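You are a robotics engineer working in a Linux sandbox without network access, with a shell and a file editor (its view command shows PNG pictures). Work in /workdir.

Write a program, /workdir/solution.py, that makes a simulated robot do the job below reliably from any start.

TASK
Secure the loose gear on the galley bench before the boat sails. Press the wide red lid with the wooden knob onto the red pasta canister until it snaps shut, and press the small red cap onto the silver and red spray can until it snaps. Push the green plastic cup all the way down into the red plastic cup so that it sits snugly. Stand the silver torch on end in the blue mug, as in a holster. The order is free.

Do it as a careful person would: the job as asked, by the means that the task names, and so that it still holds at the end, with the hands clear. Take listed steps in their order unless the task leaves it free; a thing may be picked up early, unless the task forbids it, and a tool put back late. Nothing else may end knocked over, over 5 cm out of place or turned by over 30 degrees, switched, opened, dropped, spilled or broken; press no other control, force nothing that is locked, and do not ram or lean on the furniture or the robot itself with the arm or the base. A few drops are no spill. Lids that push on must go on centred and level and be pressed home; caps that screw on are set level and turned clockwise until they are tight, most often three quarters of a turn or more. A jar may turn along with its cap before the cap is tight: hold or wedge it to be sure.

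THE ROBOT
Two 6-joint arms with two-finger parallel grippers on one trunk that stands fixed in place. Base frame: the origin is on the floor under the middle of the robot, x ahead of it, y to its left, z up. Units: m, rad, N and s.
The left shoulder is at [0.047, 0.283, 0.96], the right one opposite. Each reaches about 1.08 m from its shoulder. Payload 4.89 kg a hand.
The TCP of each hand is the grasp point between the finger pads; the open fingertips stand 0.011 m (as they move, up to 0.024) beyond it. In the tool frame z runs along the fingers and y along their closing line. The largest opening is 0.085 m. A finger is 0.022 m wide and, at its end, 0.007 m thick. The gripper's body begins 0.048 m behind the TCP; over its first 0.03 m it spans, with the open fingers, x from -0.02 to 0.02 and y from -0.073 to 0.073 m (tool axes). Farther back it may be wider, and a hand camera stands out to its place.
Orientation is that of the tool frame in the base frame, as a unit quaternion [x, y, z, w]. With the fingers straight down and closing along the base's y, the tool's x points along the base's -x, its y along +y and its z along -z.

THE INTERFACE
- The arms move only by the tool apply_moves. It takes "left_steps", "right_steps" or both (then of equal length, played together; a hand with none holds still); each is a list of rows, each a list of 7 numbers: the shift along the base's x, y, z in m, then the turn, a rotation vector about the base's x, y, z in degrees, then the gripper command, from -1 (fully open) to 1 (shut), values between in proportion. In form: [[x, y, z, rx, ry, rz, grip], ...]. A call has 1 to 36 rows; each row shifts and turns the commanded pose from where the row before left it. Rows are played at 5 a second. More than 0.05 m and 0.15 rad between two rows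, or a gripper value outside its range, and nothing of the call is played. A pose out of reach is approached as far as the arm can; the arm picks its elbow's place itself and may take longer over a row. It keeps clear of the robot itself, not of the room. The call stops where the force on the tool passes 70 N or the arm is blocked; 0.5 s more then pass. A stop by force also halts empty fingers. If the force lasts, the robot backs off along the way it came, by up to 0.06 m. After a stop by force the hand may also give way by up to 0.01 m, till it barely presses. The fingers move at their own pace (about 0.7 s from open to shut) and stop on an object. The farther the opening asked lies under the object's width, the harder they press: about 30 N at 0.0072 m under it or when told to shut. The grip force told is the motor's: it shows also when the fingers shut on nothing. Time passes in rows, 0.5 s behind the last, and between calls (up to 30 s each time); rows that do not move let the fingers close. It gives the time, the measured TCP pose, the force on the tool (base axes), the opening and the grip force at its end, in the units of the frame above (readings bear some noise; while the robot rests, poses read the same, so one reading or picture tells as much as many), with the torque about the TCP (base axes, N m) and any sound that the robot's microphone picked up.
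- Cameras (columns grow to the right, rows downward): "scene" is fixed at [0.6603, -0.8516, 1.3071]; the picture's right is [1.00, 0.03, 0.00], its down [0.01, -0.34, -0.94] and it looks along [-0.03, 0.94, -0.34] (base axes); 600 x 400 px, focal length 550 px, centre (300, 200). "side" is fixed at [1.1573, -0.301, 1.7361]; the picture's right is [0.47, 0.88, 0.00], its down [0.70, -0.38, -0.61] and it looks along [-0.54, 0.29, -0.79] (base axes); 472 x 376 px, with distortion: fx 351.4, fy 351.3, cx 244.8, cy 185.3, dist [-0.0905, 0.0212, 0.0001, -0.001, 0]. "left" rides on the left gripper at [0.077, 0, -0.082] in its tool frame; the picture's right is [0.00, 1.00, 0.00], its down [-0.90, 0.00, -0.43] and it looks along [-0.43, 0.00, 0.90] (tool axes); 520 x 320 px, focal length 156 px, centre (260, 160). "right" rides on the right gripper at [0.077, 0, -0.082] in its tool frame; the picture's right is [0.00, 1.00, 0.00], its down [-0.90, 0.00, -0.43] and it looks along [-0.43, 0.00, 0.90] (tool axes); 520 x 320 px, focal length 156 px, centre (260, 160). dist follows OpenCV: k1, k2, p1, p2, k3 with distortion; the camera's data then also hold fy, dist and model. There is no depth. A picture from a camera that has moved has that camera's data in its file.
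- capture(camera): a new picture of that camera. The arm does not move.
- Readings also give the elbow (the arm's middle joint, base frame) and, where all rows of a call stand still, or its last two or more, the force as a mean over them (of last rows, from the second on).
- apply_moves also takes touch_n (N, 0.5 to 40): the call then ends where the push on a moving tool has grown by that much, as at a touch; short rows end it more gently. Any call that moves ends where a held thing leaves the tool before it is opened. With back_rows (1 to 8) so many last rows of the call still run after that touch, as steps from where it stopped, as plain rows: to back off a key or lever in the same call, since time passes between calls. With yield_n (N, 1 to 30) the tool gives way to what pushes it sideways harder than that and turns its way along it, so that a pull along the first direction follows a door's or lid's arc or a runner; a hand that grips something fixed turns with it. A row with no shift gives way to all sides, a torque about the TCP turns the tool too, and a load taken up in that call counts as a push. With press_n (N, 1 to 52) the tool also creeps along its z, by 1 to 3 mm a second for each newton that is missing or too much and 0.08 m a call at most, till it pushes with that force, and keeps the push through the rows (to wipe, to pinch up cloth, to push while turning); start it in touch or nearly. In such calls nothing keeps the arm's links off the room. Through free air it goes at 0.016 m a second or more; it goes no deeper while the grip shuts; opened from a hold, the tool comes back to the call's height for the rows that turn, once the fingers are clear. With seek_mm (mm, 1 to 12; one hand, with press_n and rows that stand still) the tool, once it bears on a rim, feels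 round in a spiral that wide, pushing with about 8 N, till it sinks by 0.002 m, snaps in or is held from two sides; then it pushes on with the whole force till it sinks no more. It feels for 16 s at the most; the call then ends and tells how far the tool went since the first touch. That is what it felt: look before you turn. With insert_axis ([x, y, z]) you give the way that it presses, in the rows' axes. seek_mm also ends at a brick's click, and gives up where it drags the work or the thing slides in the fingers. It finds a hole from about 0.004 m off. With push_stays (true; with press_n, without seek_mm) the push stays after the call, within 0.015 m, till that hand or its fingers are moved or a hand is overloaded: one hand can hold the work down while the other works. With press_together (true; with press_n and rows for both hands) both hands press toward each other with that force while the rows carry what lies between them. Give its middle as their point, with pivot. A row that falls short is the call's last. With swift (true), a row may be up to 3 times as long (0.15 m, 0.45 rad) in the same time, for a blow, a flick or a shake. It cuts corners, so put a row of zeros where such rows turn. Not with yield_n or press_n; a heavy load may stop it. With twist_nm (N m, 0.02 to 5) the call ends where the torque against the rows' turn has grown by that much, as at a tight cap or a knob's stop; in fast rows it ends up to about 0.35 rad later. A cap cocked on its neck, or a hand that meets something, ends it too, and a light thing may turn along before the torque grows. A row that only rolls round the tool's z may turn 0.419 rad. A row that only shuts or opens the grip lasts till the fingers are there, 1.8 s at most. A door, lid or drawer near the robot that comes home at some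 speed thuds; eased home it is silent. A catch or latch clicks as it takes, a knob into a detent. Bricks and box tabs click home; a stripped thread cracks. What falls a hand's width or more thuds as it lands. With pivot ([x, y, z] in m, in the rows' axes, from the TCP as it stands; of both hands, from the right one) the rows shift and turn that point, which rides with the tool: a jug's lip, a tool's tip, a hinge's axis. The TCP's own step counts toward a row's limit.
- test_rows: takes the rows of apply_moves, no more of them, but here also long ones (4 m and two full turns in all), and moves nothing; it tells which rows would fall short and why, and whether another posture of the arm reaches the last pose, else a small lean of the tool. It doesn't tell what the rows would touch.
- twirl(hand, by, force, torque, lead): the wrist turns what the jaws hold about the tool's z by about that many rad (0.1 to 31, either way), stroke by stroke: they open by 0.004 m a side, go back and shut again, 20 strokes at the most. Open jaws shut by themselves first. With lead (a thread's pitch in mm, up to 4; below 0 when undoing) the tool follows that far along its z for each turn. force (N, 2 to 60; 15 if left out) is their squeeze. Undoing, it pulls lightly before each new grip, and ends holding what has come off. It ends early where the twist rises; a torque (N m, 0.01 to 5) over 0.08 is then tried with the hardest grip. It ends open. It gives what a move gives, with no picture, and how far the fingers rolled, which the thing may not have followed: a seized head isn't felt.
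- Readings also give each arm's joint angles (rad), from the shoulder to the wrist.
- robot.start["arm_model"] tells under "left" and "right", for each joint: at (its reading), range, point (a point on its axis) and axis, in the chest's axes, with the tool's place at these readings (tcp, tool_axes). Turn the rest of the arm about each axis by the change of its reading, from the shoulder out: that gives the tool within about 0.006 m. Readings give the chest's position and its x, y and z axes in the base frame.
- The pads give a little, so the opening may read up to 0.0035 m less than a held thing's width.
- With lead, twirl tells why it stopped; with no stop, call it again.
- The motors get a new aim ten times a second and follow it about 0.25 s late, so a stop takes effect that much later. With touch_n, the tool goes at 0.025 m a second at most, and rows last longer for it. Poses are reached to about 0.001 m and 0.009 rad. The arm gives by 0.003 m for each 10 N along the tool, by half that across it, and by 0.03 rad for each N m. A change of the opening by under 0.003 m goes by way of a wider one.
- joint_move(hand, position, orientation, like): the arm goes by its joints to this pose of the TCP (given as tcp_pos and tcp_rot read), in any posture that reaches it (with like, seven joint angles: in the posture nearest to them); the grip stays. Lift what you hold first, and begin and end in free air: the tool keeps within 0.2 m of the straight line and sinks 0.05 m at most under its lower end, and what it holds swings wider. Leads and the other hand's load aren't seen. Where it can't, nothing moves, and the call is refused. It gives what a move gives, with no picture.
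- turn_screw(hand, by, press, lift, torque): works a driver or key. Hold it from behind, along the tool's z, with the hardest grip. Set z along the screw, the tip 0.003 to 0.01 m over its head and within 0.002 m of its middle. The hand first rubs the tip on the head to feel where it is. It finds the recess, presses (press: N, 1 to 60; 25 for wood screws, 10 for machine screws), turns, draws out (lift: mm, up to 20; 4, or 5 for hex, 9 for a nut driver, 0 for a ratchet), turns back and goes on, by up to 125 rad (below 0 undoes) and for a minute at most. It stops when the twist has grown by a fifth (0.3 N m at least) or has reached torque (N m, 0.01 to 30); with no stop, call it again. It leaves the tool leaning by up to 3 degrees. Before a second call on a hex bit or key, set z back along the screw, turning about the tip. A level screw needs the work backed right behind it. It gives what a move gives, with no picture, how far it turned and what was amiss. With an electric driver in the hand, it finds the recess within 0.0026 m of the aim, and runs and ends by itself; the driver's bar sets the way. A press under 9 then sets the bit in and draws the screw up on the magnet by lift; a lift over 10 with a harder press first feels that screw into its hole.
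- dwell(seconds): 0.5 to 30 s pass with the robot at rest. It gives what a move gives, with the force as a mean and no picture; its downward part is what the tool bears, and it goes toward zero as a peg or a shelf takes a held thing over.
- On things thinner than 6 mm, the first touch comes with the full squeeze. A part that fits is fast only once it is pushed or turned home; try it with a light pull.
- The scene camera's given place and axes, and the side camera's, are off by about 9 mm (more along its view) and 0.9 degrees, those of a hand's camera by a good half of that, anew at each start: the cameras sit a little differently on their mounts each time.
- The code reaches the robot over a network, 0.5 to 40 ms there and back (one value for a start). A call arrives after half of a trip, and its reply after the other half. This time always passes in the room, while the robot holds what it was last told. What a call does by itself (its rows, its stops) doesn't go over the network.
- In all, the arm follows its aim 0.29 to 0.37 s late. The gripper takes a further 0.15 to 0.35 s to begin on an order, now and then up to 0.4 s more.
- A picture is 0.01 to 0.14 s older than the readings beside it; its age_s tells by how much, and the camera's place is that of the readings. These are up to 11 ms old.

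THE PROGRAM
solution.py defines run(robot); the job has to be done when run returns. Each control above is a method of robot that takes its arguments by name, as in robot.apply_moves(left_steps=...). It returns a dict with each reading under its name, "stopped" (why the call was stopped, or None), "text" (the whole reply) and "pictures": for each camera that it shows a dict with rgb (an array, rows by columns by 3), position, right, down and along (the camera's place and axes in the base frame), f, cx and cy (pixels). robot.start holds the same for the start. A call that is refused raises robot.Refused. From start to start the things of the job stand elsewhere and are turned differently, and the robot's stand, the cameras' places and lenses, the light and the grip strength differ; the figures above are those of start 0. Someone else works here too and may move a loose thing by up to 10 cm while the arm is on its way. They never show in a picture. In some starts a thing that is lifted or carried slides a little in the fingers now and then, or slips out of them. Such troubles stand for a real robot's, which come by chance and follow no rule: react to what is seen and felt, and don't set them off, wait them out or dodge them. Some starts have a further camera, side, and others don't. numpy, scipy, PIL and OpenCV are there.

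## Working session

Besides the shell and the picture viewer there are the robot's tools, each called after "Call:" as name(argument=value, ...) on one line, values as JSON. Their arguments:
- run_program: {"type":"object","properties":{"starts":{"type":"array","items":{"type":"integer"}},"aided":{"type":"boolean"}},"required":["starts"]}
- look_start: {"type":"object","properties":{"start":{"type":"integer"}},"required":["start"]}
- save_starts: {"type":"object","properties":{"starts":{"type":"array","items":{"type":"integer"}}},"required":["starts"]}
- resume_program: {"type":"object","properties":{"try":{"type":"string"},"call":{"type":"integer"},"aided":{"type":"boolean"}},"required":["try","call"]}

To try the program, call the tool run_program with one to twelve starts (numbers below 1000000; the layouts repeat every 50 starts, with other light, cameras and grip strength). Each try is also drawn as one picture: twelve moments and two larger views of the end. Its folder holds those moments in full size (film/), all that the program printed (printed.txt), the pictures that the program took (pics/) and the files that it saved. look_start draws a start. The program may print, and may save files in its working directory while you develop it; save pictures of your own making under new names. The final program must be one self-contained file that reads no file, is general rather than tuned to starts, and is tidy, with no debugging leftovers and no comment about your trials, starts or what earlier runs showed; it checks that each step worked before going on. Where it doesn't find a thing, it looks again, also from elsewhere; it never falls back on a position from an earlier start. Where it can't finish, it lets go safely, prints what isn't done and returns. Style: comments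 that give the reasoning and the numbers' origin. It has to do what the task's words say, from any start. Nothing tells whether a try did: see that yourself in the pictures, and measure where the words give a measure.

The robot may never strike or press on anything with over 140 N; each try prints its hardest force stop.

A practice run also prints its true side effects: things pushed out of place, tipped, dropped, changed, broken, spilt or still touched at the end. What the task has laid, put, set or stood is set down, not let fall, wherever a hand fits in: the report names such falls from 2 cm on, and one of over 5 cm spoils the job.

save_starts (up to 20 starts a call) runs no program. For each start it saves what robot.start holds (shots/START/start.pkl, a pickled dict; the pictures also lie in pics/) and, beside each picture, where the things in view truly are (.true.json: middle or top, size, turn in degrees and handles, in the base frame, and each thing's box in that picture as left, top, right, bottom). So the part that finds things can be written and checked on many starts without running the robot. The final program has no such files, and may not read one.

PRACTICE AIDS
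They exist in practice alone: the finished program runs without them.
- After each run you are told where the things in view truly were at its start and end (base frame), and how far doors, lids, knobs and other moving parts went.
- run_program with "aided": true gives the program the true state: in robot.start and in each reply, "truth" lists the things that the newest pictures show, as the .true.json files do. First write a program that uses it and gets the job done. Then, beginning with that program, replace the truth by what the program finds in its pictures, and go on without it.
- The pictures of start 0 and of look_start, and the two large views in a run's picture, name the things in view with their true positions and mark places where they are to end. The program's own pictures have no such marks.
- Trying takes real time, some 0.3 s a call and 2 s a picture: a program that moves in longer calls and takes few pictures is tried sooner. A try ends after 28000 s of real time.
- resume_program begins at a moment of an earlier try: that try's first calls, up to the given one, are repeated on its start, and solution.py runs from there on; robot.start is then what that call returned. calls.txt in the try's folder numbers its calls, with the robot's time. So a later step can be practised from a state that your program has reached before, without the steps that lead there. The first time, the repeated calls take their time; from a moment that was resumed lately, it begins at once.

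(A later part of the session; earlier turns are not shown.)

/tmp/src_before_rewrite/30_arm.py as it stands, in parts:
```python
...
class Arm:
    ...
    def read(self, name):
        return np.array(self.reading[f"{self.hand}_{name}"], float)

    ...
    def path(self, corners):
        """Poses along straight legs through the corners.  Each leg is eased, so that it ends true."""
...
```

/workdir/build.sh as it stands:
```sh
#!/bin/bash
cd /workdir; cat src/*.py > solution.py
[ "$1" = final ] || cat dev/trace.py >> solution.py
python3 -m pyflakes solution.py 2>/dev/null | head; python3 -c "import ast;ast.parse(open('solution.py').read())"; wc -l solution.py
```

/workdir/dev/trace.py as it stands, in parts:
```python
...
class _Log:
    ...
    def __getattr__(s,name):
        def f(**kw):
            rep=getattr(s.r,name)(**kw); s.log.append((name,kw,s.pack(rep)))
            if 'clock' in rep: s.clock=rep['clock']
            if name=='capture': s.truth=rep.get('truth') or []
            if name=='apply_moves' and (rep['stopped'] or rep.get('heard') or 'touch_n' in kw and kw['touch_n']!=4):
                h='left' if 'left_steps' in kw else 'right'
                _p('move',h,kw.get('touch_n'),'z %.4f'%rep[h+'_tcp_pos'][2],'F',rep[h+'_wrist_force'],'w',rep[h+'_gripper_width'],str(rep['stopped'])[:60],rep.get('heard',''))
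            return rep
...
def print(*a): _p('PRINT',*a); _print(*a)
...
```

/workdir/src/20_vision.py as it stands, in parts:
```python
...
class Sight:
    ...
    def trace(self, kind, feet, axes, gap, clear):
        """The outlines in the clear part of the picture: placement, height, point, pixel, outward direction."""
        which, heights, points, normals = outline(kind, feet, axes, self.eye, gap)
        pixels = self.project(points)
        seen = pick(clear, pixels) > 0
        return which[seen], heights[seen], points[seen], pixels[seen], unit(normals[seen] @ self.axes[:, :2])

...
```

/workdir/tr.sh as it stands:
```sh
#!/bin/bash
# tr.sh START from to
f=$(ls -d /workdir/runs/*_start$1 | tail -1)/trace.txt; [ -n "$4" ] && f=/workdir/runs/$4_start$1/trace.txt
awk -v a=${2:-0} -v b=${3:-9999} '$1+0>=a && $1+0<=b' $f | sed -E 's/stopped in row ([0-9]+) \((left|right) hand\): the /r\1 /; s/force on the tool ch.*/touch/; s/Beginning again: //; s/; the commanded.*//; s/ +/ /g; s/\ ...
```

```bash
cd /workdir && for s in 201 202 203 205; do echo "== $s"; ./tr.sh $s | grep -E "TAKE|SETDOWN|PRESS|inspect (True|False)|PRINT|snap|letgo|cpu"; done
```

```text
== 201
 22 57.4 TAKE lid right [640.3 -359.7 910.1] [350 0]
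 44 128.5 letgo [833.3 -229.1 1031.6] [0 0.2] foot-goal [-0.4 -0.1 -0.6] f 30.6
 50 138.2 inspect True [-0.3 0.2 1 ]
 50 138.2 TAKE cap left [659.6 379.1 886 ] [280 15]
 72 185.7 letgo [631.3 292.3 1016 ] [-89.6 14.5] foot-goal [-0.4 0.3 0.2] f 31.0
 78 199.0 inspect True [-0.9 0.9 1 ]
 78 199.0 TAKE torch right [552.2 133.3 888.1] [151.2 -37.5]
100 251.8 letgo [625.2 -56.3 982 ] [-230.3 50.4] foot-goal [0.4 0.2 2.6] f 30.8
106 267.9 inspect True [-0.1 -0 -1.4]
106 267.9 TAKE green cup left [834.1 120.1 952 ] [350 22.5]
129 318.4 letgo [788.5 -92.1 995.7] [-30.1 22.6] foot-goal [-0.3 0.2 -1.6] f 31.2
135 328.1 inspect True [-1.4 -0.1 0.3]
136 335.9 cpu 76 rss 251
== 202
 22 57.8 TAKE lid right [636 -360 912.1] [350 15]
 42 127.8 letgo [921.7 -254.4 1033.7] [0.3 15.4] foot-goal [0.6 -0.3 -0.6] f 41.4
 48 137.6 inspect True [-0.6 0 2.3]
 48 137.6 TAKE cap left [659.5 380.1 886 ] [300 15]
 69 183.8 letgo [658.6 287.6 1015.3] [-70.3 15 ] foot-goal [-0.2 0.6 0.1] f 41.2
 75 194.2 inspect True [-0.8 -0.6 0.9]
 75 194.2 TAKE torch left [541.8 142.7 888.1] [96.4 -37.5]
 94 239.0 letgo [651.9 -59.1 981.1] [19.8 53.1] foot-goal [0.1 -0.2 5.1] f 41.4
100 248.9 inspect True [-1.7 -1.8 -1.6]
100 248.9 TAKE green cup left [935.8 165.9 952 ] [0 30]
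119 286.8 letgo [787.7 -174.8 996.3] [-20.1 30.2] foot-goal [0.3 0.5 -1 ] f 41.7
125 294.8 inspect True [-1.5 -0.5 0.5]
126 303.2 cpu 71 rss 249
== 203
 22 58.0 TAKE lid right [690.9 -360.5 911.3] [350 -7.5]
 39 124.8 letgo [833.3 -162.6 1032.8] [-99.8 -7.1] foot-goal [-0.3 0.2 -0.5] f 42.8
 45 137.9 inspect True [-0.5 0.2 1.9]
 45 137.9 TAKE cap left [710.7 380.3 886 ] [130 7.5]
 66 187.5 letgo [611.6 396.4 1016.2] [-230 7.3] foot-goal [-0 -0 -0.2] f 42.6
 72 199.6 inspect True [-0.8 0 0.2]
 72 199.6 TAKE torch right [623.2 156.9 888.1] [169.9 -37.5]
 94 253.7 letgo [665.1 -190.6 984.5] [-250.1 50.1] foot-goal [-0.3 -0.4 5.7] f 42.8
100 269.6 inspect True [-3.7 -0.1 -1.5]
100 269.6 TAKE green cup left [874 219.5 952 ] [0 15]
120 317.3 letgo [812.7 -26.9 996.5] [-30.4 15 ] foot-goal [-0.7 -0.1 -0.4] f 43.3
126 326.3 inspect True [-1.9 -0.2 -0.2]
127 333.8 cpu 71 rss 248
== 205
 22 59.3 TAKE lid right [640.1 -412 911.3] [300 -7.5]
 46 136.8 letgo [885.1 -322.4 1032.8] [-130.5 -8 ] foot-goal [0.8 0 -0.6] f 19.9
 52 150.7 inspect True [-0.2 0.1 1.5]
 52 150.7 TAKE cap left [660.4 329.2 886 ] [0 0]
 74 198.3 move left 22 z 1.0072 F [-0.6, 0.4, 11.1] w 0.0659 None snap
 74 198.3 letgo [598 189.5 1007.2] [-10 -0.1] foot-goal [1.2 -0.9 -8.4] f 20.2
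 80 208.5 inspect True [-0.5 0 0.9]
 80 208.5 TAKE torch right [592.3 8.5 888.1] [129.6 -37.5]
102 262.4 letgo [615.1 -278.5 982.9] [-260 50.9] foot-goal [0.2 0.8 2.9] f 19.8
108 278.5 inspect True [-5.6 -0.6 -2.6]
108 278.5 TAKE green cup right [768.8 -185.3 952 ] [30 0]
127 316.6 letgo [749.8 -53.6 996.7] [20 0.1] foot-goal [0.2 0.9 -0.5] f 20.1
133 325.1 inspect True [-2.5 -0.1 1.1]
134 332.1 cpu 77 rss 249
```

View /workdir/runs/032_start206/film.png

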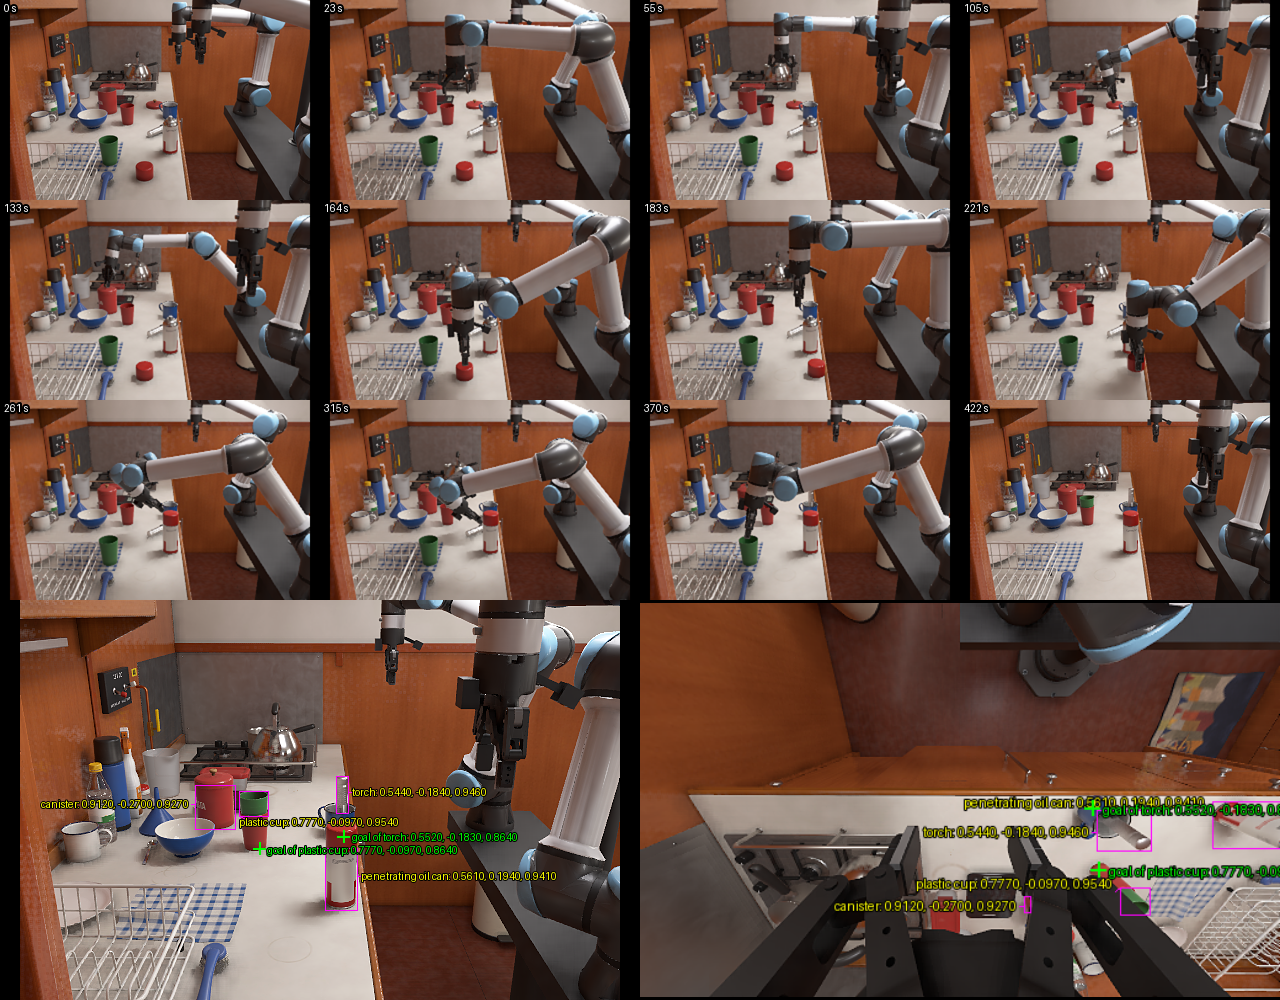

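```bash
cd /workdir && ls runs/032_start206 runs/032_start206/film | head -40 && cat summ.py | head -30 && sed -i 's#s/force on the tool ch.\*/touch/#s/force on the tool ch[^ ]*( [a-z0-9.]+){0,6}/touch/#' tr.sh && python3 - <<'E'
import re
s=open('dev/trace.py').read()
s=s.replace("str(rep['stopped'])[:60],rep.get('heard','')","rep.get('heard',''),str(rep['stopped'])[:60]")
open('dev/trace.py','w').write(s)
E
git status 2>/dev/null | head -3; grep -c snap runs/032_start204/trace.txt
```

```text
runs/032_start206:
calls.txt
film
film.png
log.pkl
pics
printed.txt
solution.py
trace.txt

runs/032_start206/film:
00_0s.png
01_23s.png
02_55s.png
03_105s.png
04_133s.png
05_164s.png
06_183s.png
07_221s.png
08_261s.png
09_315s.png
10_370s.png
11_422s.png
import json,glob,pickle,sys,collections
import numpy as np
allT=collections.defaultdict(list)
for s in sorted(int(x.split('/')[1]) for x in glob.glob('shots/*')):
    T=collections.defaultdict(dict)
    for f in glob.glob(f'shots/{s}/pics/*.true.json'):
        for t in json.load(open(f))['things']:
            if 'size' not in t: 
                T['?'+t['name']][0]=t; continue
            key=t['name']+str(t['size'][0])
            p=t.get('centre',t.get('top'))
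            T[key][tuple(p)]=t
    st=pickle.load(open(f'shots/{s}/start.pkl','rb'))
    line=f'{s:2d} {len(st["pictures"])} '
    for k in sorted(T):
        for p,t in T[k].items():
            allT[k].append(t)
            if k[0]=='?' : line+=f' {k}'; continue
            if k.startswith('mug blue'): continue
            line+=f' {k[:3]}({p[0]:.2f},{p[1]:.2f}'+(f',{t["yaw"]:.0f})' if k[:3] in('tor','ena') else ')')
    print(line)
for k,v in allT.items():
    if k[0]=='?': print(k,v[0]); continue
    P=np.array([t.get('centre',t.get('top')) for t in v]); print(k,len(v),P.min(0),P.max(0),set(tuple(t['size']) for t in v))
2
```

```bash
cd /workdir && cat > sum.py <<'E'
#!/usr/bin/env python3
# sum.py [run prefix] : one line per try
import glob,sys,re,os
runs=sorted(glob.glob('/workdir/runs/*'))
pre=sys.argv[1] if len(sys.argv)>1 else os.path.basename(runs[-1])[:3]
for d in sorted(glob.glob(f'/workdir/runs/{pre}_*')):
    if not os.path.exists(d+'/trace.txt'): print(d,'no trace'); continue
    out=[]
    for l in open(d+'/trace.txt'):
        w=l.split()
        if len(w)<3: continue
        if w[2]=='TAKE': out.append('| %s:%s'%(w[0],re.search(r'TAKE (.*?) (left|right)',l).group(1).split()[-1]+'/'+re.search(r'(left|right)',l).group(1)[0].upper()))
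        elif w[2] in('SETDOWN','PRESS'): out.append(w[2])
        elif w[2]=='move':
            for s in('snap','pop','thud'):
                if s in l: out.append(s)
        elif w[2]=='PRINT': out.append('<%s:%s>'%(w[0],re.sub(r'stopped in row \d+ \(\w+ hand\): |; the commanded.*|Beginning again: |the \w+ arm was stopped: ','',l.split('PRINT')[1].strip())[:60]))
        elif w[2]=='inspect' and w[3] in('True','False'): out.append(w[3][0]+re.sub(r'\s+',' ',''.join(l.split(w[3])[1:])).strip().replace('[ ','[').replace(' ]',']'))
        elif w[2]=='cpu': out.append('| %ss cpu %s'%(w[1],w[3]))
        elif 'Traceback' in l: out.append('CRASH')
    print(os.path.basename(d),' '.join(out))
E
chmod +x sum.py; ./sum.py; cat tr.sh; ./build.sh
```

```text
032_start201 | 22:lid/R snap T[-0.3 0.2 1.] | 50:cap/L snap T[-0.9 0.9 1.] | 78:torch/R T[-0.1 -0. -1.4] | 106:cup/L T[-1.4 -0.1 0.3] | 335.9s cpu 76
032_start202 | 22:lid/R snap T[-0.6 0. 2.3] | 48:cap/L snap T[-0.8 -0.6 0.9] | 75:torch/L T[-1.7 -1.8 -1.6] | 100:cup/L T[-1.5 -0.5 0.5] | 303.2s cpu 71
032_start203 | 22:lid/R snap T[-0.5 0.2 1.9] | 45:cap/L snap T[-0.8 0. 0.2] | 72:torch/R T[-3.7 -0.1 -1.5] | 100:cup/L T[-1.9 -0.2 -0.2] | 333.8s cpu 71
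032_start204 | 22:lid/R <43:the canister lid met the pasta canister too early.> snap T[-0.3 -0.1 1.3] | 60:cap/L snap T[-0.7 0.2 0.9] | 87:torch/L T[-1.5 -2.8 -0.9] | 116:cup/L T[-3.8 -0.8 0.7] | 337.7s cpu 76
032_start205 | 22:lid/R snap T[-0.2 0.1 1.5] | 52:cap/L snap T[-0.5 0. 0.9] | 80:torch/R T[-5.6 -0.6 -2.6] | 108:cup/R T[-2.5 -0.1 1.1] | 332.1s cpu 77
032_start206 | 22:lid/R snap T[-0.3 0.2 2.1] | 48:cap/L thud <61:the held thing left the tool> | 71:cap/L snap T[-1.1 -0.4 0.6] | 97:torch/L <107:the held thing left the tool> | 117:torch/L T[7.1 0.1 -2.5] | 144:cup/L T[-2.2 -0.7 0.4] | 422.0s cpu 85
#!/bin/bash
# tr.sh START from to
f=$(ls -d /workdir/runs/*_start$1 | tail -1)/trace.txt; [ -n "$4" ] && f=/workdir/runs/$4_start$1/trace.txt
awk -v a=${2:-0} -v b=${3:-9999} '$1+0>=a && $1+0<=b' $f | sed -E 's/stopped in row ([0-9]+) \((left|right) hand\): the /r\1 /; s/force on the tool ch[^ ]*( [a-z0-9.]+){0,6}/touch/; s/Beginning again: //; s/; the commanded.*//; s/ +/ /g; s/\[ /[/g; s/\. / /g; s/\.\]/]/g; s/canister lid/lid/; s/spray can cap/cap/; s/pasta //' | cut -c1-170
1439 solution.py
```

Call:
run_program(starts=[200,207,208,209,210,211,212], aided=true)

```text
start 200: the program ran to its end; ended at 499 s after 230 calls; force stops 0; side effects: none; picture: runs/033_start200/film.png
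truly, at the start (base frame, m): canister middle [0.853, -0.199, 0.927], turned -9.0 degrees; penetrating oil can middle [0.6, 0.385, 0.941], turned -158.0 degrees; plastic cup middle [0.903, 0.277, 0.911], turned 22.0 degrees; spare beaker top [0.833, 0.044, 0.864], turned 85.0 degrees; torch middle [0.666, 0.154, 0.882], turned -22.0 degrees; mug blue top [0.601, -0.149, 0.864], turned 108.0 degrees; enamel mug middle [0.596, -0.135, 0.9], turned 108.0 degrees; lid middle [0.69, -0.36, 0.882], turned -90.0 degrees; lid middle [0.71, 0.38, 0.883], turned -90.0 degrees
truly, at the end (base frame, m): canister middle [0.853, -0.199, 0.927], turned -9.0 degrees; penetrating oil can middle [0.602, 0.386, 0.941], turned -158.0 degrees; plastic cup middle [0.828, 0.055, 0.956], turned 13.0 degrees; spare beaker top [0.829, 0.056, 0.864], turned 89.0 degrees; torch middle [0.604, -0.153, 0.946], turned 119.0 degrees; mug blue top [0.601, -0.149, 0.864], turned 108.0 degrees; lid middle [0.602, 0.386, 1.013], turned -98.0 degrees
truly, parts that move: top drawer unit drawer slides from 0 (shut) to 475 (open) mm: 0 at the start, 0 to 0 on the way, 0 at the end; spray bottle trigger turns from 0 (shut) to 20 (open) degrees: -0 at the start, -0 to -0 on the way, -0 at the end; kitchen scale tare button slides from 0 (shut) to 2 (open) mm: -0 at the start, -0 to -0 on the way, -0 at the end
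Beginning again: the canister lid met the pasta canister too early.
Beginning again: the canister lid met the pasta canister too early.
Beginning again: the canister lid met the pasta canister too early.
Beginning again: the canister lid met the pasta canister too early.
Beginning again: the canister lid met the pasta canister too early.
Beginning again: the canister lid met the pasta canister too early.
Beginning again: the canister lid met the pasta canister too early.
Beginning again: the canister lid met the pasta canister too early.
Not done: press the wide lid onto the pasta canister.

start 207: the program ran to its end; ended at 702 s after 287 calls; force stops 0; side effects: spare beaker tipped; spare beaker was pushed out of place; dish cloth was pushed out of place; picture: runs/033_start207/film.png
truly, at the start (base frame, m): canister middle [0.812, -0.264, 0.927], turned 96.0 degrees; penetrating oil can middle [0.552, 0.179, 0.941], turned -129.0 degrees; plastic cup middle [0.907, 0.169, 0.911], turned -100.0 degrees; spare beaker top [0.701, -0.112, 0.864], turned 137.0 degrees; torch middle [0.496, 0.014, 0.882], turned -104.0 degrees; mug blue top [0.526, -0.232, 0.864], turned 176.0 degrees; enamel mug middle [0.511, -0.231, 0.9], turned 176.0 degrees; lid middle [0.59, -0.41, 0.882], turned -90.0 degrees; plastic cup middle [0.701, -0.112, 0.91], turned 137.0 degrees; lid middle [0.61, 0.33, 0.883], turned -90.0 degrees
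truly, at the end (base frame, m): canister middle [0.812, -0.264, 0.927], turned 96.0 degrees; penetrating oil can middle [0.553, 0.179, 0.941], turned -129.0 degrees; plastic cup middle [0.659, 0.192, 0.91], turned -128.0 degrees; spare beaker top [0.682, 0.154, 0.891], turned 39.0 degrees; torch middle [0.527, -0.234, 0.946], turned 109.0 degrees; mug blue top [0.526, -0.232, 0.864], turned 176.0 degrees
truly, parts that move: top drawer unit drawer slides from 0 (shut) to 475 (open) mm: 0 at the start, 0 to 0 on the way, 0 at the end; spray bottle trigger turns from 0 (shut) to 20 (open) degrees: -0 at the start, -0 to -0 on the way, -0 at the end; kitchen scale tare button slides from 0 (shut) to 2 (open) mm: -0 at the start, -0 to -0 on the way, -0 at the end; pan locker door turns from 0 (shut) to 108 (open) degrees: 0 at the start, 0 to 0 on the way, 0 at the end
Beginning again: the torch needs another grasp.
Beginning again: the torch needs another grasp.
Beginning again: the torch needs another grasp.
Beginning again: the torch needs another grasp.
Beginning again: the red cup is not where it was.
Beginning again: the red cup is not to be seen.
Beginning again: the red cup is not to be seen.
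Beginning again: the red cup is not to be seen.
Beginning again: the red cup is not to be seen.
Beginning again: the red cup is not to be seen.
Beginning again: the red cup is not to be seen.
Not done: push the green cup into the red cup.

start 208: the program ran to its end; ended at 360 s after 142 calls; force stops 0; side effects: none; picture: runs/033_start208/film.png
truly, at the start (base frame, m): canister middle [0.938, -0.306, 0.927], turned -95.0 degrees; penetrating oil can middle [0.562, 0.353, 0.941], turned 106.0 degrees; plastic cup middle [0.952, 0.1, 0.911], turned 173.0 degrees; spare beaker top [0.754, -0.084, 0.864], turned 70.0 degrees; torch middle [0.607, 0.028, 0.882], turned 1.0 degrees; mug blue top [0.789, -0.243, 0.864], turned 69.0 degrees; lid middle [0.64, -0.41, 0.882], turned -90.0 degrees; plastic cup middle [0.754, -0.084, 0.91], turned 70.0 degrees; enamel mug middle [0.794, -0.229, 0.9], turned 69.0 degrees
truly, at the end (base frame, m): canister middle [0.938, -0.306, 0.927], turned -96.0 degrees; penetrating oil can middle [0.562, 0.353, 0.941], turned 107.0 degrees; plastic cup middle [0.754, -0.086, 0.954], turned 152.0 degrees; spare beaker top [0.754, -0.086, 0.864], turned 70.0 degrees; torch middle [0.786, -0.246, 0.946], turned 49.0 degrees; mug blue top [0.789, -0.243, 0.864], turned 69.0 degrees; lid middle [0.562, 0.353, 1.013], turned -90.0 degrees
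truly, parts that move: top drawer unit drawer slides from 0 (shut) to 475 (open) mm: 0 at the start, 0 to 0 on the way, 0 at the end; spray bottle trigger turns from 0 (shut) to 20 (open) degrees: -0 at the start, -0 to -0 on the way, -0 at the end; kitchen scale tare button slides from 0 (shut) to 2 (open) mm: -0 at the start, -0 to -0 on the way, -0 at the end; dial turns from 0 (shut) to 355 (open) degrees: 0 at the start, 0 to 0 on the way, 0 at the end; second drawer unit drawer slides from 0 (shut) to 475 (open) mm: 0 at the start, 0 to 0 on the way, 0 at the end; third drawer unit drawer slides from 0 (shut) to 475 (open) mm: 0 at the start, 0 to 0 on the way, 0 at the end; pan locker door turns from 0 (shut) to 108 (open) degrees: 0 at the start, 0 to 0 on the way, 0 at the end

start 209: the program ran to its end; ended at 649 s after 195 calls; force stops 0; side effects: none; picture: runs/033_start209/film.png
truly, at the start (base frame, m): canister middle [0.916, -0.231, 0.927], turned 4.0 degrees; penetrating oil can middle [0.69, 0.534, 0.941], turned -15.0 degrees; plastic cup middle [0.79, 0.276, 0.911], turned -142.0 degrees; spare beaker top [0.783, -0.021, 0.864], turned 39.0 degrees; torch middle [0.61, 0.311, 0.882], turned 12.0 degrees; mug blue top [0.541, -0.152, 0.864], turned -62.0 degrees; lid middle [0.66, 0.43, 0.883], turned -90.0 degrees; kettle lid middle [0.775, -0.767, 1.045], turned -90.0 degrees; dish brush middle [0.785, 0.57, 0.88], turned -88.0 degrees; lid middle [0.64, -0.31, 0.882], turned -90.0 degrees
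truly, at the end (base frame, m): canister middle [0.916, -0.231, 0.927], turned 4.0 degrees; penetrating oil can middle [0.689, 0.535, 0.941], turned -15.0 degrees; plastic cup middle [0.784, -0.021, 0.954], turned -162.0 degrees; spare beaker top [0.784, -0.021, 0.864], turned 39.0 degrees; torch middle [0.61, 0.311, 0.882], turned 12.0 degrees; mug blue top [0.541, -0.152, 0.864], turned -62.0 degrees; lid middle [0.689, 0.535, 1.013], turned -79.0 degrees
truly, parts that move: top drawer unit drawer slides from 0 (shut) to 475 (open) mm: 0 at the start, 0 to 0 on the way, 0 at the end; spray bottle trigger turns from 0 (shut) to 20 (open) degrees: -0 at the start, -0 to -0 on the way, -0 at the end; kitchen scale tare button slides from 0 (shut) to 2 (open) mm: -0 at the start, -0 to -0 on the way, -0 at the end; water pump switch turns from 0 (shut) to 40 (open) degrees: 40 at the start, 40 to 40 on the way, 40 at the end; dial turns from 0 (shut) to 355 (open) degrees: 0 at the start, 0 to 0 on the way, 0 at the end
Beginning again: the left arm was stopped: stopped in row 6 (left hand): the force on the tool changed by as much as was asked; the commanded pose now lies on the row's line, as far along as the tool got.
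Beginning again: the left arm was stopped: stopped in row 6 (left hand): the force on the tool changed by as much as was asked; the commanded pose now lies on the row's line, as far along as the tool got.
Beginning again: the left arm was stopped: stopped in row 4 (left hand): the force on the tool changed by as much as was asked; the commanded pose now lies on the row's line, as far along as the tool got.
Beginning again: the left arm was stopped: stopped in row 4 (left hand): the force on the tool changed by as much as was asked; the commanded pose now lies on the row's line, as far along as the tool got.
Beginning again: the left arm was stopped: stopped in row 4 (left hand): the force on the tool changed by as much as was asked; the commanded pose now lies on the row's line, as far along as the tool got.
Beginning again: the left arm was stopped: stopped in row 6 (left hand): the force on the tool changed by as much as was asked; the commanded pose now lies on the row's line, as far along as the tool got.
Beginning again: the left arm was stopped: stopped in row 5 (left hand): the force on the tool changed by as much as was asked; the commanded pose now lies on the row's line, as far along as the tool got.
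Beginning again: the left arm was stopped: stopped in row 6 (left hand): the force on the tool changed by as much as was asked; the commanded pose now lies on the row's line, as far along as the tool got.
Not done: stand the torch in the mug.

start 210: the program ran to its end; ended at 334 s after 139 calls; force stops 0; side effects: none; picture: runs/033_start210/film.png
truly, at the start (base frame, m): canister middle [0.703, -0.252, 0.927], turned 97.0 degrees; penetrating oil can middle [0.652, 0.249, 0.941], turned 175.0 degrees; plastic cup middle [0.741, 0.104, 0.911], turned 148.0 degrees; spare beaker top [0.745, -0.089, 0.864], turned -146.0 degrees; torch middle [0.517, 0.13, 0.882], turned -121.0 degrees; mug blue top [0.516, -0.15, 0.864], turned -112.0 degrees; lid middle [0.61, 0.33, 0.883], turned -90.0 degrees; enamel mug middle [0.51, -0.164, 0.9], turned -112.0 degrees; lid middle [0.59, -0.41, 0.882], turned -90.0 degrees; plastic cup middle [0.745, -0.089, 0.91], turned -146.0 degrees; dish brush middle [0.735, 0.47, 0.88], turned -88.0 degrees; dish cloth middle [0.84, 0.181, 0.862]
truly, at the end (base frame, m): canister middle [0.703, -0.253, 0.927], turned 97.0 degrees; penetrating oil can middle [0.653, 0.248, 0.941], turned 175.0 degrees; plastic cup middle [0.745, -0.089, 0.954], turned 131.0 degrees; spare beaker top [0.745, -0.089, 0.864], turned -146.0 degrees; torch middle [0.513, -0.151, 0.946], turned -31.0 degrees; mug blue top [0.516, -0.15, 0.864], turned -112.0 degrees
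truly, parts that move: top drawer unit drawer slides from 0 (shut) to 475 (open) mm: 0 at the start, 0 to 0 on the way, 0 at the end; spray bottle trigger turns from 0 (shut) to 20 (open) degrees: -0 at the start, -0 to -0 on the way, -0 at the end; kitchen scale tare button slides from 0 (shut) to 2 (open) mm: -0 at the start, -0 to -0 on the way, -0 at the end

start 211: the program ran to its end; ended at 312 s after 128 calls; force stops 0; side effects: none; picture: runs/033_start211/film.png
truly, at the start (base frame, m): canister middle [0.772, -0.241, 0.927], turned 96.0 degrees; penetrating oil can middle [0.602, 0.223, 0.941], turned -62.0 degrees; plastic cup middle [0.784, 0.166, 0.911], turned -129.0 degrees; spare beaker top [0.743, -0.062, 0.864], turned -46.0 degrees; torch middle [0.492, 0.183, 0.882], turned 93.0 degrees; mug blue top [0.592, -0.209, 0.864], turned 78.0 degrees; lid middle [0.61, 0.38, 0.883], turned -90.0 degrees; enamel mug middle [0.595, -0.194, 0.9], turned 78.0 degrees; lid middle [0.59, -0.36, 0.882], turned -90.0 degrees; plastic cup middle [0.743, -0.062, 0.91], turned -46.0 degrees
truly, at the end (base frame, m): canister middle [0.772, -0.241, 0.927], turned 96.0 degrees; penetrating oil can middle [0.602, 0.223, 0.941], turned -62.0 degrees; plastic cup middle [0.743, -0.062, 0.954], turned -149.0 degrees; torch middle [0.589, -0.21, 0.946], turned -51.0 degrees; mug blue top [0.592, -0.209, 0.864], turned 78.0 degrees
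truly, parts that move: top drawer unit drawer slides from 0 (shut) to 475 (open) mm: 0 at the start, 0 to 0 on the way, 0 at the end; spray bottle trigger turns from 0 (shut) to 20 (open) degrees: -0 at the start, -0 to -0 on the way, -0 at the end; kitchen scale tare button slides from 0 (shut) to 2 (open) mm: -0 at the start, -0 to -0 on the way, -0 at the end; second drawer unit drawer slides from 0 (shut) to 475 (open) mm: 0 at the start, 0 to 0 on the way, 0 at the end; third drawer unit drawer slides from 0 (shut) to 475 (open) mm: 0 at the start, 0 to 0 on the way, 0 at the end; pan locker door turns from 0 (shut) to 108 (open) degrees: 0 at the start, 0 to 0 on the way, 0 at the end

start 212: the program ran to its end; ended at 409 s after 162 calls; force stops 0; side effects: dish cloth was pushed out of place; picture: runs/033_start212/film.png
truly, at the start (base frame, m): canister middle [0.953, -0.273, 0.927], turned -114.0 degrees; penetrating oil can middle [0.763, 0.211, 0.941], turned -7.0 degrees; plastic cup middle [0.904, 0.285, 0.911], turned 71.0 degrees; spare beaker top [0.803, -0.181, 0.864], turned -177.0 degrees; torch middle [0.63, 0.166, 0.882], turned 103.0 degrees; mug blue top [0.657, -0.112, 0.864], turned 16.0 degrees
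truly, at the end (base frame, m): canister middle [0.953, -0.273, 0.927], turned -114.0 degrees; penetrating oil can middle [0.763, 0.211, 0.941], turned -7.0 degrees; plastic cup middle [0.759, -0.182, 0.956], turned -26.0 degrees; spare beaker top [0.758, -0.183, 0.865], turned -156.0 degrees; torch middle [0.654, -0.108, 0.946], turned -61.0 degrees; mug blue top [0.657, -0.112, 0.864], turned 16.0 degrees
truly, parts that move: top drawer unit drawer slides from 0 (shut) to 475 (open) mm: 0 at the start, 0 to 0 on the way, 0 at the end; spray bottle trigger turns from 0 (shut) to 20 (open) degrees: -0 at the start, -0 to -0 on the way, -0 at the end; kitchen scale tare button slides from 0 (shut) to 2 (open) mm: -0 at the start, -0 to -0 on the way, -0 at the end; dial turns from 0 (shut) to 355 (open) degrees: 0 at the start, 0 to 0 on the way, 0 at the end; water pump switch turns from 0 (shut) to 40 (open) degrees: 40 at the start, 40 to 40 on the way, 40 at the end; pan locker door turns from 0 (shut) to 108 (open) degrees: 0 at the start, 0 to 0 on the way, 0 at the end
Beginning again: the torch is not where it was.
Beginning again: the red cup is not where it was.
Beginning again: the green cup is not on the red cup.
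```

```bash
cd /workdir && ./sum.py | cut -c1-900; ./tr.sh 200 22 75 | grep -v find
```

```text
033_start200 | 22:lid/R <38:the canister lid met the pasta canister too early.> <49:the canister lid met the pasta canister too early.> <61:the canister lid met the pasta canister too early.> <72:the canister lid met the pasta canister too early.> <85:the canister lid met the pasta canister too early.> <96:the canister lid met the pasta canister too early.> <105:the canister lid met the pasta canister too early.> <116:the canister lid met the pasta canister too early.> SETDOWN <129:Not done: press the wide lid onto the pasta canister.> | 129:cap/L snap T[-0.8 -0.4 1.] | 157:torch/R T[11.5 -5. -2.2] | 185:cup/L F[-3.7 -0.4 17.] PRESS T[-5.1 2.7 2.6] | 499.4s cpu 110
033_start207 | 22:lid/R snap T[0.1 0.2 2.1] | 47:cap/L snap T[-0.7 -0.1 -0.1] | 77:torch/R SETDOWN | 96:torch/R <103:the torch needs another grasp.> | 106:torch/L <110:the torch needs another grasp.> | 113:torch/R <121:the torch needs another grasp.> | 124:torch/L <128:the torch needs another grasp.> | 131:torch/R T[1.9 -0.9 1.] | 159:cup/L F[-7.5 4.1 0.8] | 190:cup/L <203:the red cup is not where it was.> <218:the red cup is not to be seen.> <229:the red cup is not to be seen.> <240:the red cup is not to be seen.> <251:the red cup is not to be seen.> <262:the red cup is not to be seen.> <273:the red cup is not to be seen.> SETDOWN thud <286:Not done: push the green cup into the red cup.> | 701.6s cpu 128
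033_start208 | 22:lid/R snap T[-0.4 0.3 1.7] | 51:cap/L snap T[-1.7 -0.4 0.7] | 81:torch/R T[-4.1 -0.1 -1.1] | 113:cup/L T[-2. -0.1 0.4] | 359.6s cpu 78
033_start209 | 22:lid/R snap T[-0.8 0.1 2.3] | 49:cap/L snap T[-0.7 -0.1 0.8] | 78:torch/L <85:the force on the tool changed by as much as was asked> | 88:torch/L <95:the force on the tool changed by as much as was asked> | 98:torch/L <107:the force on the tool changed by as much as was asked> | 110:torch/L <118:the force on the tool changed by as much as was asked> | 121:torch/L <130:the force on the tool changed by as much as was asked> | 133:torch/L <139:the force on the tool changed by as much as was asked> | 142:torch/L <149:the force on the tool changed by as much as was asked> | 152:torch/L <159:the force on the tool changed by as much as was asked> <165:Not done: stand the torch in the mug.> | 165:cup/L T[-2.6 -0.5 1.] | 649.2s cpu 263
033_start210 | 22:lid/R snap T[0.2 0.3 2.1] | 49:cap/L snap T[-1.1 -0.1 0.9] | 79:torch/L T[2.2 1.6 -1.2] | 108:cup/R T[-2.4 -0.1 1.3] | 334.2s cpu 84
033_start211 | 22:lid/R snap T[-0.5 0.1 2.5] | 47:cap/L snap T[-0.8 -0.1 0.9] | 74:torch/L T[-1.8 -3.6 -2.1] | 101:cup/L T[-2.3 -0.6 0.9] | 312.4s cpu 82
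033_start212 | 22:lid/R snap T[-0.5 0.3 1.8] | 46:cap/L snap T[-0.5 -0.2 0.8] | 73:torch/L <78:the torch is not where it was.> | 87:torch/L T[-3.2 1.6 -1.1] | 111:cup/L <125:the red cup is not where it was.> <147:the green cup is not on the red cup.> | 408.8s cpu 98
 22 59.4 cams [5.1 2.8 -6.7 -4 -4.5 9.1] [-6 -5.8 1.5 -2.8 1.6 5.4]
 22 59.4 TAKE lid right [690.5 -360.1 911.3] [350 -7.5]
 25 98.5 confirm lid at [689 -360 882] err [-0.5 0 -0.5] tilt 0.0/0 n 151 sup 0.97
 27 102.2 confirm lid at [689 -360 882] err [-0.7 0.1 -0.5] tilt 0.0/0 n 131 sup 0.95
 29 104.7 confirm lid at [689 -360 882] err [-0.8 0 -0.5] tilt 0.0/0 n 126 sup 0.85
 32 108.5 load lid at [690 -359 906] err [-1.3 0.5 -0.3] tilt 0.0/0 held [-4.5 0 51.7] seen [0.4 -0.3 -2 ] 0.80 alt 0.80 [0.5 -0.3 -2 ] w 0.0208
 34 115.3 load lid at [750 -257 1052] err [0.8 0.6 -0.9] tilt 0.1/3 held [-4.5 0 51.7] seen [0 -1.8 -2.1] 0.77 alt 0.77 [0.2 -1.7 -2.1] w 0.0208
 34 115.3 confirm canister at [852 -199 928] err [-1 0.1 0.5] tilt 0.0/0 n 229 sup 0.96
 36 118.8 load lid at [852 -199 1041] err [0.6 0 -0.6] tilt 0.4/3 held [-4.5 0 51.7] seen [-0.1 -1.4 -2.4] 0.73 alt 0.73 [-0.1 -1.4 -2.4] w 0.0208
 36 118.8 confirm canister at [852 -199 928] err [-0.9 0.1 0.5] tilt 0.0/0 n 48 sup 0.94
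 38 122.8 move right 4 z 1.0479 F [-0.5, -0.1, 0.0] w 0.0208 r5 touch
 38 122.8 PRINT the lid met the canister too early.
 43 129.8 load lid at [749 -257 1052] err [1.4 0.6 -0.3] tilt 0.4/4 held [-4.5 0 51.7] seen [-0.2 -2.4 -2 ] 0.76 alt 0.76 [-0.2 -2.4 -2 ] w 0.0205
 43 129.8 confirm canister at [852 -199 928] err [-1.1 -0 0.5] tilt 0.0/0 n 229 sup 0.96
 45 133.7 load lid at [852 -199 1041] err [0.9 0.4 -0.6] tilt 0.2/5 held [-4.5 0 51.7] seen [-0.1 -2.6 -1.6] 0.73 alt 0.73 [-0.1 -2.6 -1.6] w 0.0205
 45 133.7 confirm canister at [852 -199 928] err [-1 0 0.5] tilt 0.0/0 n 46 sup 0.95
 49 140.5 move right 4 z 1.0507 F [0.3, -0.6, 0.1] w 0.0205 r4 touch
 49 140.5 PRINT the lid met the canister too early.
 54 147.5 load lid at [748 -257 1052] err [1.4 0.4 0 ] tilt 0.5/4 held [-4.5 0 51.7] seen [-0.2 -2.4 -2 ] 0.76 alt 0.76 [-0.2 -2.4 -2 ] w 0.0205
 54 147.5 confirm canister at [852 -199 928] err [-1.1 -0.1 0.5] tilt 0.0/0 n 229 sup 0.94
 56 151.3 load lid at [853 -199 1042] err [0.6 -0 -0.4] tilt 0.3/4 held [-4.5 0 51.7] seen [-0.2 -2.2 -2 ] 0.72 alt 0.72 [-0.2 -2.2 -2 ] w 0.0205
 56 151.3 confirm canister at [852 -199 928] err [-1.1 -0.1 0.5] tilt 0.0/0 n 46 sup 0.94
 61 159.8 move right 4 z 1.0502 F [0.5, 0.6, -1.1] w 0.0205 r4 touch
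 61 159.8 PRINT the lid met the canister too early.
 66 166.7 load lid at [749 -256 1052] err [1.4 -0.1 -0.4] tilt 0.4/3 held [-4.5 0 51.7] seen [-0.1 -2 -1.9] 0.77 alt 0.77 [-0.1 -2 -1.9] w 0.0205
 66 166.7 confirm canister at [852 -199 928] err [-1.1 -0.1 0.5] tilt 0.0/0 n 229 sup 0.95
 68 170.8 load lid at [852 -199 1042] err [1.2 0.5 -0.2] tilt 0.1/3 held [-4.5 0 51.7] seen [0.1 -2.2 -1.7] 0.72 alt 0.72 [0.1 -2.2 -1.7] w 0.0205
 68 170.8 confirm canister at [852 -199 928] err [-1 -0 0.5] tilt 0.0/0 n 54 sup 0.95
 72 177.8 move right 4 z 1.0488 F [0.3, -0.6, -0.9] w 0.0205 r5 touch
 72 177.8 PRINT the lid met the canister too early.
```

```bash
cd /workdir && ./tr.sh 209 70 150 | cut -c1-150
```

```text
 72 190.4 move left 22 z 1.0165 F [0.8, 0.1, 0.6] w 0.0655 snap r18 touch
 72 190.4 letgo [689 534.7 1016.5] [50 8.1] foot-goal [-0.2 0.2 -0.3] f 28.3
 78 201.4 inspect cap at [687 535 1014] err [-1.5 0.1 0.8] tilt 1.3/0 [0 0 1] 0.83
 78 201.4 covering 0.96
 78 201.4 inspect True [-0.7 -0.1 0.8]
 78 201.4 TAKE torch left [966.2 616.3 968.2] [140 -45]
 82 215.3 confirm torch at [968 617 943] err [358.3 306.5 61 ] tilt 0.0/0 n 74 sup 0.48
 84 218.9 confirm torch at [969 619 943] err [359.4 307.8 61 ] tilt 0.0/0 n 74 sup 0.40
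 85 224.0 move left 4 z 0.9720 F [0.5, -0.5, 1.3] w 0.0704 r6 touch 
 85 224.0 PRINT the left arm was stopped: r6 touch
 88 228.5 TAKE torch left [967.5 619.9 968.2] [330 45]
 92 266.4 confirm torch at [970 615 943] err [360 303.9 61 ] tilt 0.0/0 n 110 sup 0.42
 94 270.1 confirm torch at [969 615 943] err [359.5 304.3 61 ] tilt 0.0/0 n 137 sup 0.47
 95 275.1 move left 4 z 0.9762 F [0.5, 0.1, 0.7] w 0.071 r6 touch 
 95 275.1 PRINT the left arm was stopped: r6 touch
 98 279.6 TAKE torch left [967.8 616.7 968.2] [140 -45]
102 319.2 confirm torch at [969 616 943] err [358.8 304.7 61 ] tilt 0.0/0 n 74 sup 0.46
104 322.9 confirm torch at [970 616 943] err [359.5 304.5 61 ] tilt 0.0/0 n 74 sup 0.44
106 328.1 confirm torch at [970 616 943] err [359.6 304.6 61 ] tilt 0.0/0 n 70 sup 0.45
107 330.2 move left 4 z 0.9693 F [1.4, 0.9, 0.7] w 0.0703 r4 touch 
107 330.2 PRINT the left arm was stopped: r4 touch
110 334.7 TAKE torch left [968 613.8 969.1] [50 37.5]
113 367.1 confirm torch at [971 622 943] err [360.8 310.7 61 ] tilt 0.0/0 n 155 sup 0.44
115 370.7 confirm torch at [968 621 943] err [358 310.2 61 ] tilt 0.0/0 n 153 sup 0.57
117 375.8 confirm torch at [965 620 943] err [355.2 308.6 61 ] tilt 0.0/0 n 124 sup 0.51
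118 377.7 move left 4 z 0.9687 F [0.4, 0.2, 0.1] w 0.0703 r4 touch 
118 377.7 PRINT the left arm was stopped: r4 touch
121 382.2 TAKE torch left [964 617.5 969.1] [240 -37.5]
125 417.4 confirm torch at [968 621 943] err [358.4 310.2 61 ] tilt 0.0/0 n 74 sup 0.50
127 421.0 confirm torch at [968 622 943] err [358.4 310.5 61 ] tilt 0.0/0 n 74 sup 0.52
129 426.2 confirm torch at [968 622 943] err [358.4 310.5 61 ] tilt 0.0/0 n 70 sup 0.52
130 428.1 move left 4 z 0.9711 F [0.8, 0.4, 0.7] w 0.0703 r4 touch 
130 428.1 PRINT the left arm was stopped: r4 touch
133 432.7 TAKE torch left [966.5 622.6 968.2] [330 45]
136 464.4 confirm torch at [962 624 943] err [352.2 312.7 61 ] tilt 0.0/0 n 103 sup 0.48
138 468.4 confirm torch at [963 621 943] err [353.1 310.4 61 ] tilt 0.0/0 n 140 sup 0.49
139 473.4 move left 4 z 0.9766 F [-1.4, -0.9, 0.2] w 0.0703 r6 touch 
139 473.4 PRINT the left arm was stopped: r6 touch
142 477.9 TAKE torch left [961.1 622.1 968.2] [160 -45]
146 517.9 confirm torch at [966 622 943] err [355.5 310.6 61 ] tilt 0.0/0 n 74 sup 0.50
148 521.6 confirm torch at [966 622 943] err [356.1 311.3 61 ] tilt 0.0/0 n 74 sup 0.47
149 526.5 move left 4 z 0.9782 F [-0.3, 0.3, 0.9] w 0.0703 r5 touch 
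149 526.5 PRINT the left arm was stopped: r5 touch
```

```bash
cd /workdir && ./tr.sh 209 22 22 | cut -c1-150; cat dev/ev.py; cat dev/shim.py; cat exp.sh
```

```text
 22 58.8 find green cup at [790 277 910] err [-0.1 1.2 -1 ] tilt 0.0/1 [0 0 1] 0.72
 22 58.8 find canister at [917 -232 928] err [1 -0.5 0.5] tilt 0.0/0 [0 0 1] 0.81
 22 58.8 find lid at [639 -311 882] err [-0.9 -0.8 -0.5] tilt 0.0/0 [0 0 1] 0.87
 22 58.8 find blue mug at [540 -153 899] err [-1.1 -0.6 35 ] tilt 0.0/None [0 0 1] 0.53
 22 58.8 find red cup at [783 -21 910] err [-0.1 -0.1 -0 ] tilt 0.0/0 [0 0 1] 0.74
 22 58.8 find red cup at [657 429 910] err [-133.3 153.3 -1 ] tilt 0.0/1 [0 0 1] 0.38
 22 58.8 find cap at [659 431 883] [0 0 1] 0.85
 22 58.8 find cap at [689 537 883] [0 0 1] 0.39
 22 58.8 find spray can at [689 536 940] err [-0.9 2.3 -0.5] tilt 0.0/0 [0 0 1] 0.60
 22 58.8 find spray can at [866 611 940] err [175.9 76.9 -0.5] tilt 0.0/0 [0 0 1] 0.35
 22 58.8 find torch at [622 315 879] err [11.8 4.3 -3 ] tilt 93.4/0 [-0.9 -0.3 -0.1] 0.36
 22 58.8 find torch at [798 -398 879] err [187.6 -708.5 -3 ] tilt 93.4/0 [-0.1 -1 -0.1] 0.39
 22 58.8 find torch at [1116 -229 943] err [505.7 -539.5 61 ] tilt 0.0/0 [0 0 1] 0.34
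 22 58.8 find torch at [1084 -147 943] err [474.3 -458 61 ] tilt 0.0/0 [0 0 1] 0.35
 22 58.8 find torch at [968 616 943] err [358.5 305.4 61 ] tilt 0.0/0 [0 0 1] 0.44
 22 58.8 cams [1.5 -1 12.2 6.7 3.8 1.8] [3.5 6.6 -5.5 1.3 -6.9 -0.6]
 22 58.8 TAKE lid right [635.3 -310.8 912.1] [0 15]
import sys,glob,pickle,time,copy,warnings,numpy as np
exec(''.join(open(f).read() for f in sorted(glob.glob('/workdir/src/*.py'))))
np.set_printoptions(precision=2,suppress=True,linewidth=200)
sys.path.insert(0,'/workdir/dev'); import vis0
K=dict(green=GREEN_CUP,canister=CANISTER,lid=LID,mug=MUG,red=RED_CUP,cap=CAP,can=CAN,torch=TORCH)
def truth_things(T): return {k:laid(TORCH,p,p[2]+np.pi) if k=='torch' else Thing(K[k],np.append(p[:2],BENCH),UP) for k,p in T.items()}
def load(d):
    V0,T=vis0.load(d); L=pickle.load(open(d+'/log.pkl','rb')); M={}; things=[]
    def mk(e):
        h=e['cam'];r=e['read']
        if h not in M: M[h]=Camera(e['pic'],np.array(r[h+'_tcp_pos']),Rotation.from_quat(r[h+'_tcp_rot']).as_matrix())
        v=View(M[h],e['pic'],r[h+'_gripper_width'],things); v.tag=e['tag']; v.hand=h; v.rgb=e['pic']['rgb']; return v
    return [mk(e) for e in L],truth_things(T),M
def draw(v,things,sc=2,mask=False):
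    im=v.rgb[:,:,::-1].copy()
    if mask: im[v.clear()==0,0]=150
    im=cv2.resize(im,None,fx=sc,fy=sc,interpolation=cv2.INTER_CUBIC)
    for t in things:
        P,uv,out=v.shows(t)
        for u in uv[::2]: cv2.circle(im,tuple(np.round((u+.5)*sc-.5).astype(int)),1,(0,255,0),-1)
    return im
class Run:
    def __init__(s,d):
        d=sorted(glob.glob('/workdir/runs/'+d+'*'))[-1]; s.log=pickle.load(open(d+'/log.pkl','rb')); s.state={}
        if isinstance(s.log,tuple): s.log,s.state=s.log
        r=s.rep(0); s.cams={h:Camera(r['pictures'][h],np.array(r[h+'_tcp_pos']),Rotation.from_quat(r[h+'_tcp_rot']).as_matrix()) for h in HANDS}
        if s.state:
            for st in s.state.values(): s.cams[st['hand']].error=st['err'].copy()
    def rep(s,i):
        r=dict(s.log[i][2])
        if r.get('pictures'): r['pictures']={c:{**p,'rgb':cv2.imdecode(p['rgb'],1)} for c,p in r['pictures'].items()}
        return r
    def view(s,i):
        h=s.log[i][1]['camera']; pic=s.rep(i)['pictures'][h]; j=i
        while s.log[j][0]=='capture': j-=1
        names={k.name:k for k in KINDS}; st=s.state.get(i,{})
        v=View(s.cams[h],pic,s.log[j][2][h+'_gripper_width'],[Thing(names[n],f,a) for n,f,a in st.get('things',[])]); v.rgb=pic['rgb']; v.truth=s.log[i][2].get('truth'); v.hand=h
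        v.get=lambda k:[t for t in v.things if t.kind is k][0]
        return v

# ======== experiment ========
np.set_printoptions(precision=3,suppress=True,linewidth=200)
class Shim:
    def __init__(s,robot):
        s.r=robot; s.Refused=robot.Refused; s.start=dict(robot.dwell(seconds=0.5)); s.start['pictures']={h:robot.capture(camera=h)['pictures'][h] for h in HANDS}
    def __getattr__(s,n): return getattr(s.r,n)
IMS=[]; CL=[None]
def shot(robot,cam,tag,crop=(slice(0,260),slice(90,430))):
    r=robot.capture(camera=cam); im=r['pictures'][cam]['rgb'][crop][:,:,::-1].copy(); im=cv2.resize(im,(340,260))
    cv2.putText(im,tag,(3,15),0,.5,(0,0,255),2); IMS.append(im)
    L=IMS+[im*0]*(-len(IMS)%4); cv2.imwrite('m.png',np.vstack([np.hstack(L[i:i+4]) for i in range(0,len(L),4)])); return r.get('truth')
def balls_of(arm,poses,opening):
    b=np.vstack([HAND_BALLS,finger_balls(opening)]); _,w=posture(arm.hand,poses)
    c=np.concatenate([w,poses[:,None,:3]+b[:,:3]@tool_axes(poses).transpose(0,2,1)],axis=1)
    return c,np.append([WRIST_RADIUS]*w.shape[1],b[:,3])
def pin_pose(R,L,spot,things,op=0.0):
    poses=np.array([(*spot,BENCH,y,l) for y,l in product(YAWS,LEANS)]); T=tool_axes(poses)
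    poses[:,:3]-=finger_reach(op)*T[...,2]+0.011*np.sign(poses[:,4:].round(3))*T[...,0]
    cost=0
    for lift in (0,.05):
        P=raised(poses,lift); cost=cost+strain(R.hand,P,op,things,CL[0])
        c,r=balls_of(R,P,op)
        for up in (0,.05):
            c2,r2=balls_of(L,raised(L.pose,up)[None],L.opening)
            gap=(np.linalg.norm(c[:,:,None]-c2[0],axis=-1)-r[:,None]-r2).min(axis=(1,2))
            cost=cost+np.where(gap>.005,3*ramp(gap,.05,0)**2,np.inf)
    cost+=.5*poses[:,4]**2
    i=cost.argmin(); return poses[i],cost[i]
def std(k,x,y): return Thing(k,np.array([x,y,BENCH]),UP)
def do_pin(R,p,force=15):
    R.set_opening(0); back=-tool_axes(p)[:,2]; q=p.copy(); q[:3]+=back*.12+[0,0,.02]; q2=q.copy(); q2[2]=1.17; q2[:2]+=back[:2]*.1
    R.move(np.array([0.5,-0.35,1.22,*p[3:]]),q2,q,raised(p,0.02))
    print('pin',R.push(0.04,3,0.002),R.tcp-p[:3])
    R.send([[0,0,-force*.0006/4,0,0,0]]*4+[[0]*6]*4); print(R.read('wrist_force'),R.tcp-p[:3])
def scene(green,red,canister,can,mug):
    return [std(GREEN_CUP,*green),std(RED_CUP,*red),std(CANISTER,*canister),Thing(LID,np.array([*canister,.9815]),UP),std(CAN,*can),Thing(CAP,np.array([*can,.99]),UP),std(MUG,*mug)]
S124=scene((.866,.2),(.72,-.046),(.733,-.22),(.541,.155),(.55,-.206))
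S144=scene((.916,.229),(.761,-.053),(.79,-.22),(.563,.201),(.562,-.186))
S107=scene((.907,.169),(.701,-.112),(.813,-.264),(.552,.18),(.525,-.232))
def best_pin(R,L,things,d,ways):
    best=None
    for w in ways:
        spot=(things[0].foot+d*level(np.radians(w)))[:2]
        p,c=pin_pose(R,L,spot,things)
        if best is None or c<best[1]: best=p,c,w
    print('best',best); return best[0]
def do_pin(R,p,things,force=15):
    R.set_opening(0); back=-tool_axes(p)[:,2]; q=raised(p,.05)
    corners=route('right',R.pose,q,lambda P:strain("right",P,0.0,things,CL[0])); print(np.array(corners))
    R.move(*corners); R.move(raised(p,0.025),guard=4)
    print('pin',R.push(0.04,3,0.002),R.tcp-p[:3])
    R.send([[0,0,-force*.0006/4,0,0,0]]*4+[[0]*6]*4); print(R.read('wrist_force'),R.tcp-p[:3])
def clutter_of(s):
    import pickle; C=Clutter.__new__(Clutter); C.heights=pickle.load(open('/workdir/dev/clutter.pkl','rb'))[str(s)]; return C
def regrasp(L,cup,yaw,lean):
    L.set_opening(.085); L.move(raised(L.pose,.06)); g=np.array([*cup.at(.088),np.radians(yaw),np.radians(lean)])
    L.move(raised(g,.06)); L.move(g,guard=4); L.set_opening(0); L.hold(cup); print('grasp',L.opening,L.read('grasp_force'))
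def pose_for(L,foot,tilt,yaw,lean0):
    p=np.array([0,0,0,np.radians(yaw),np.radians(lean0+tilt)]); p[:3]=foot-tool_axes(p)@L.held.foot; return p
#!/bin/bash
cd /workdir; cat src/*.py dev/shim.py - > solution.py
```

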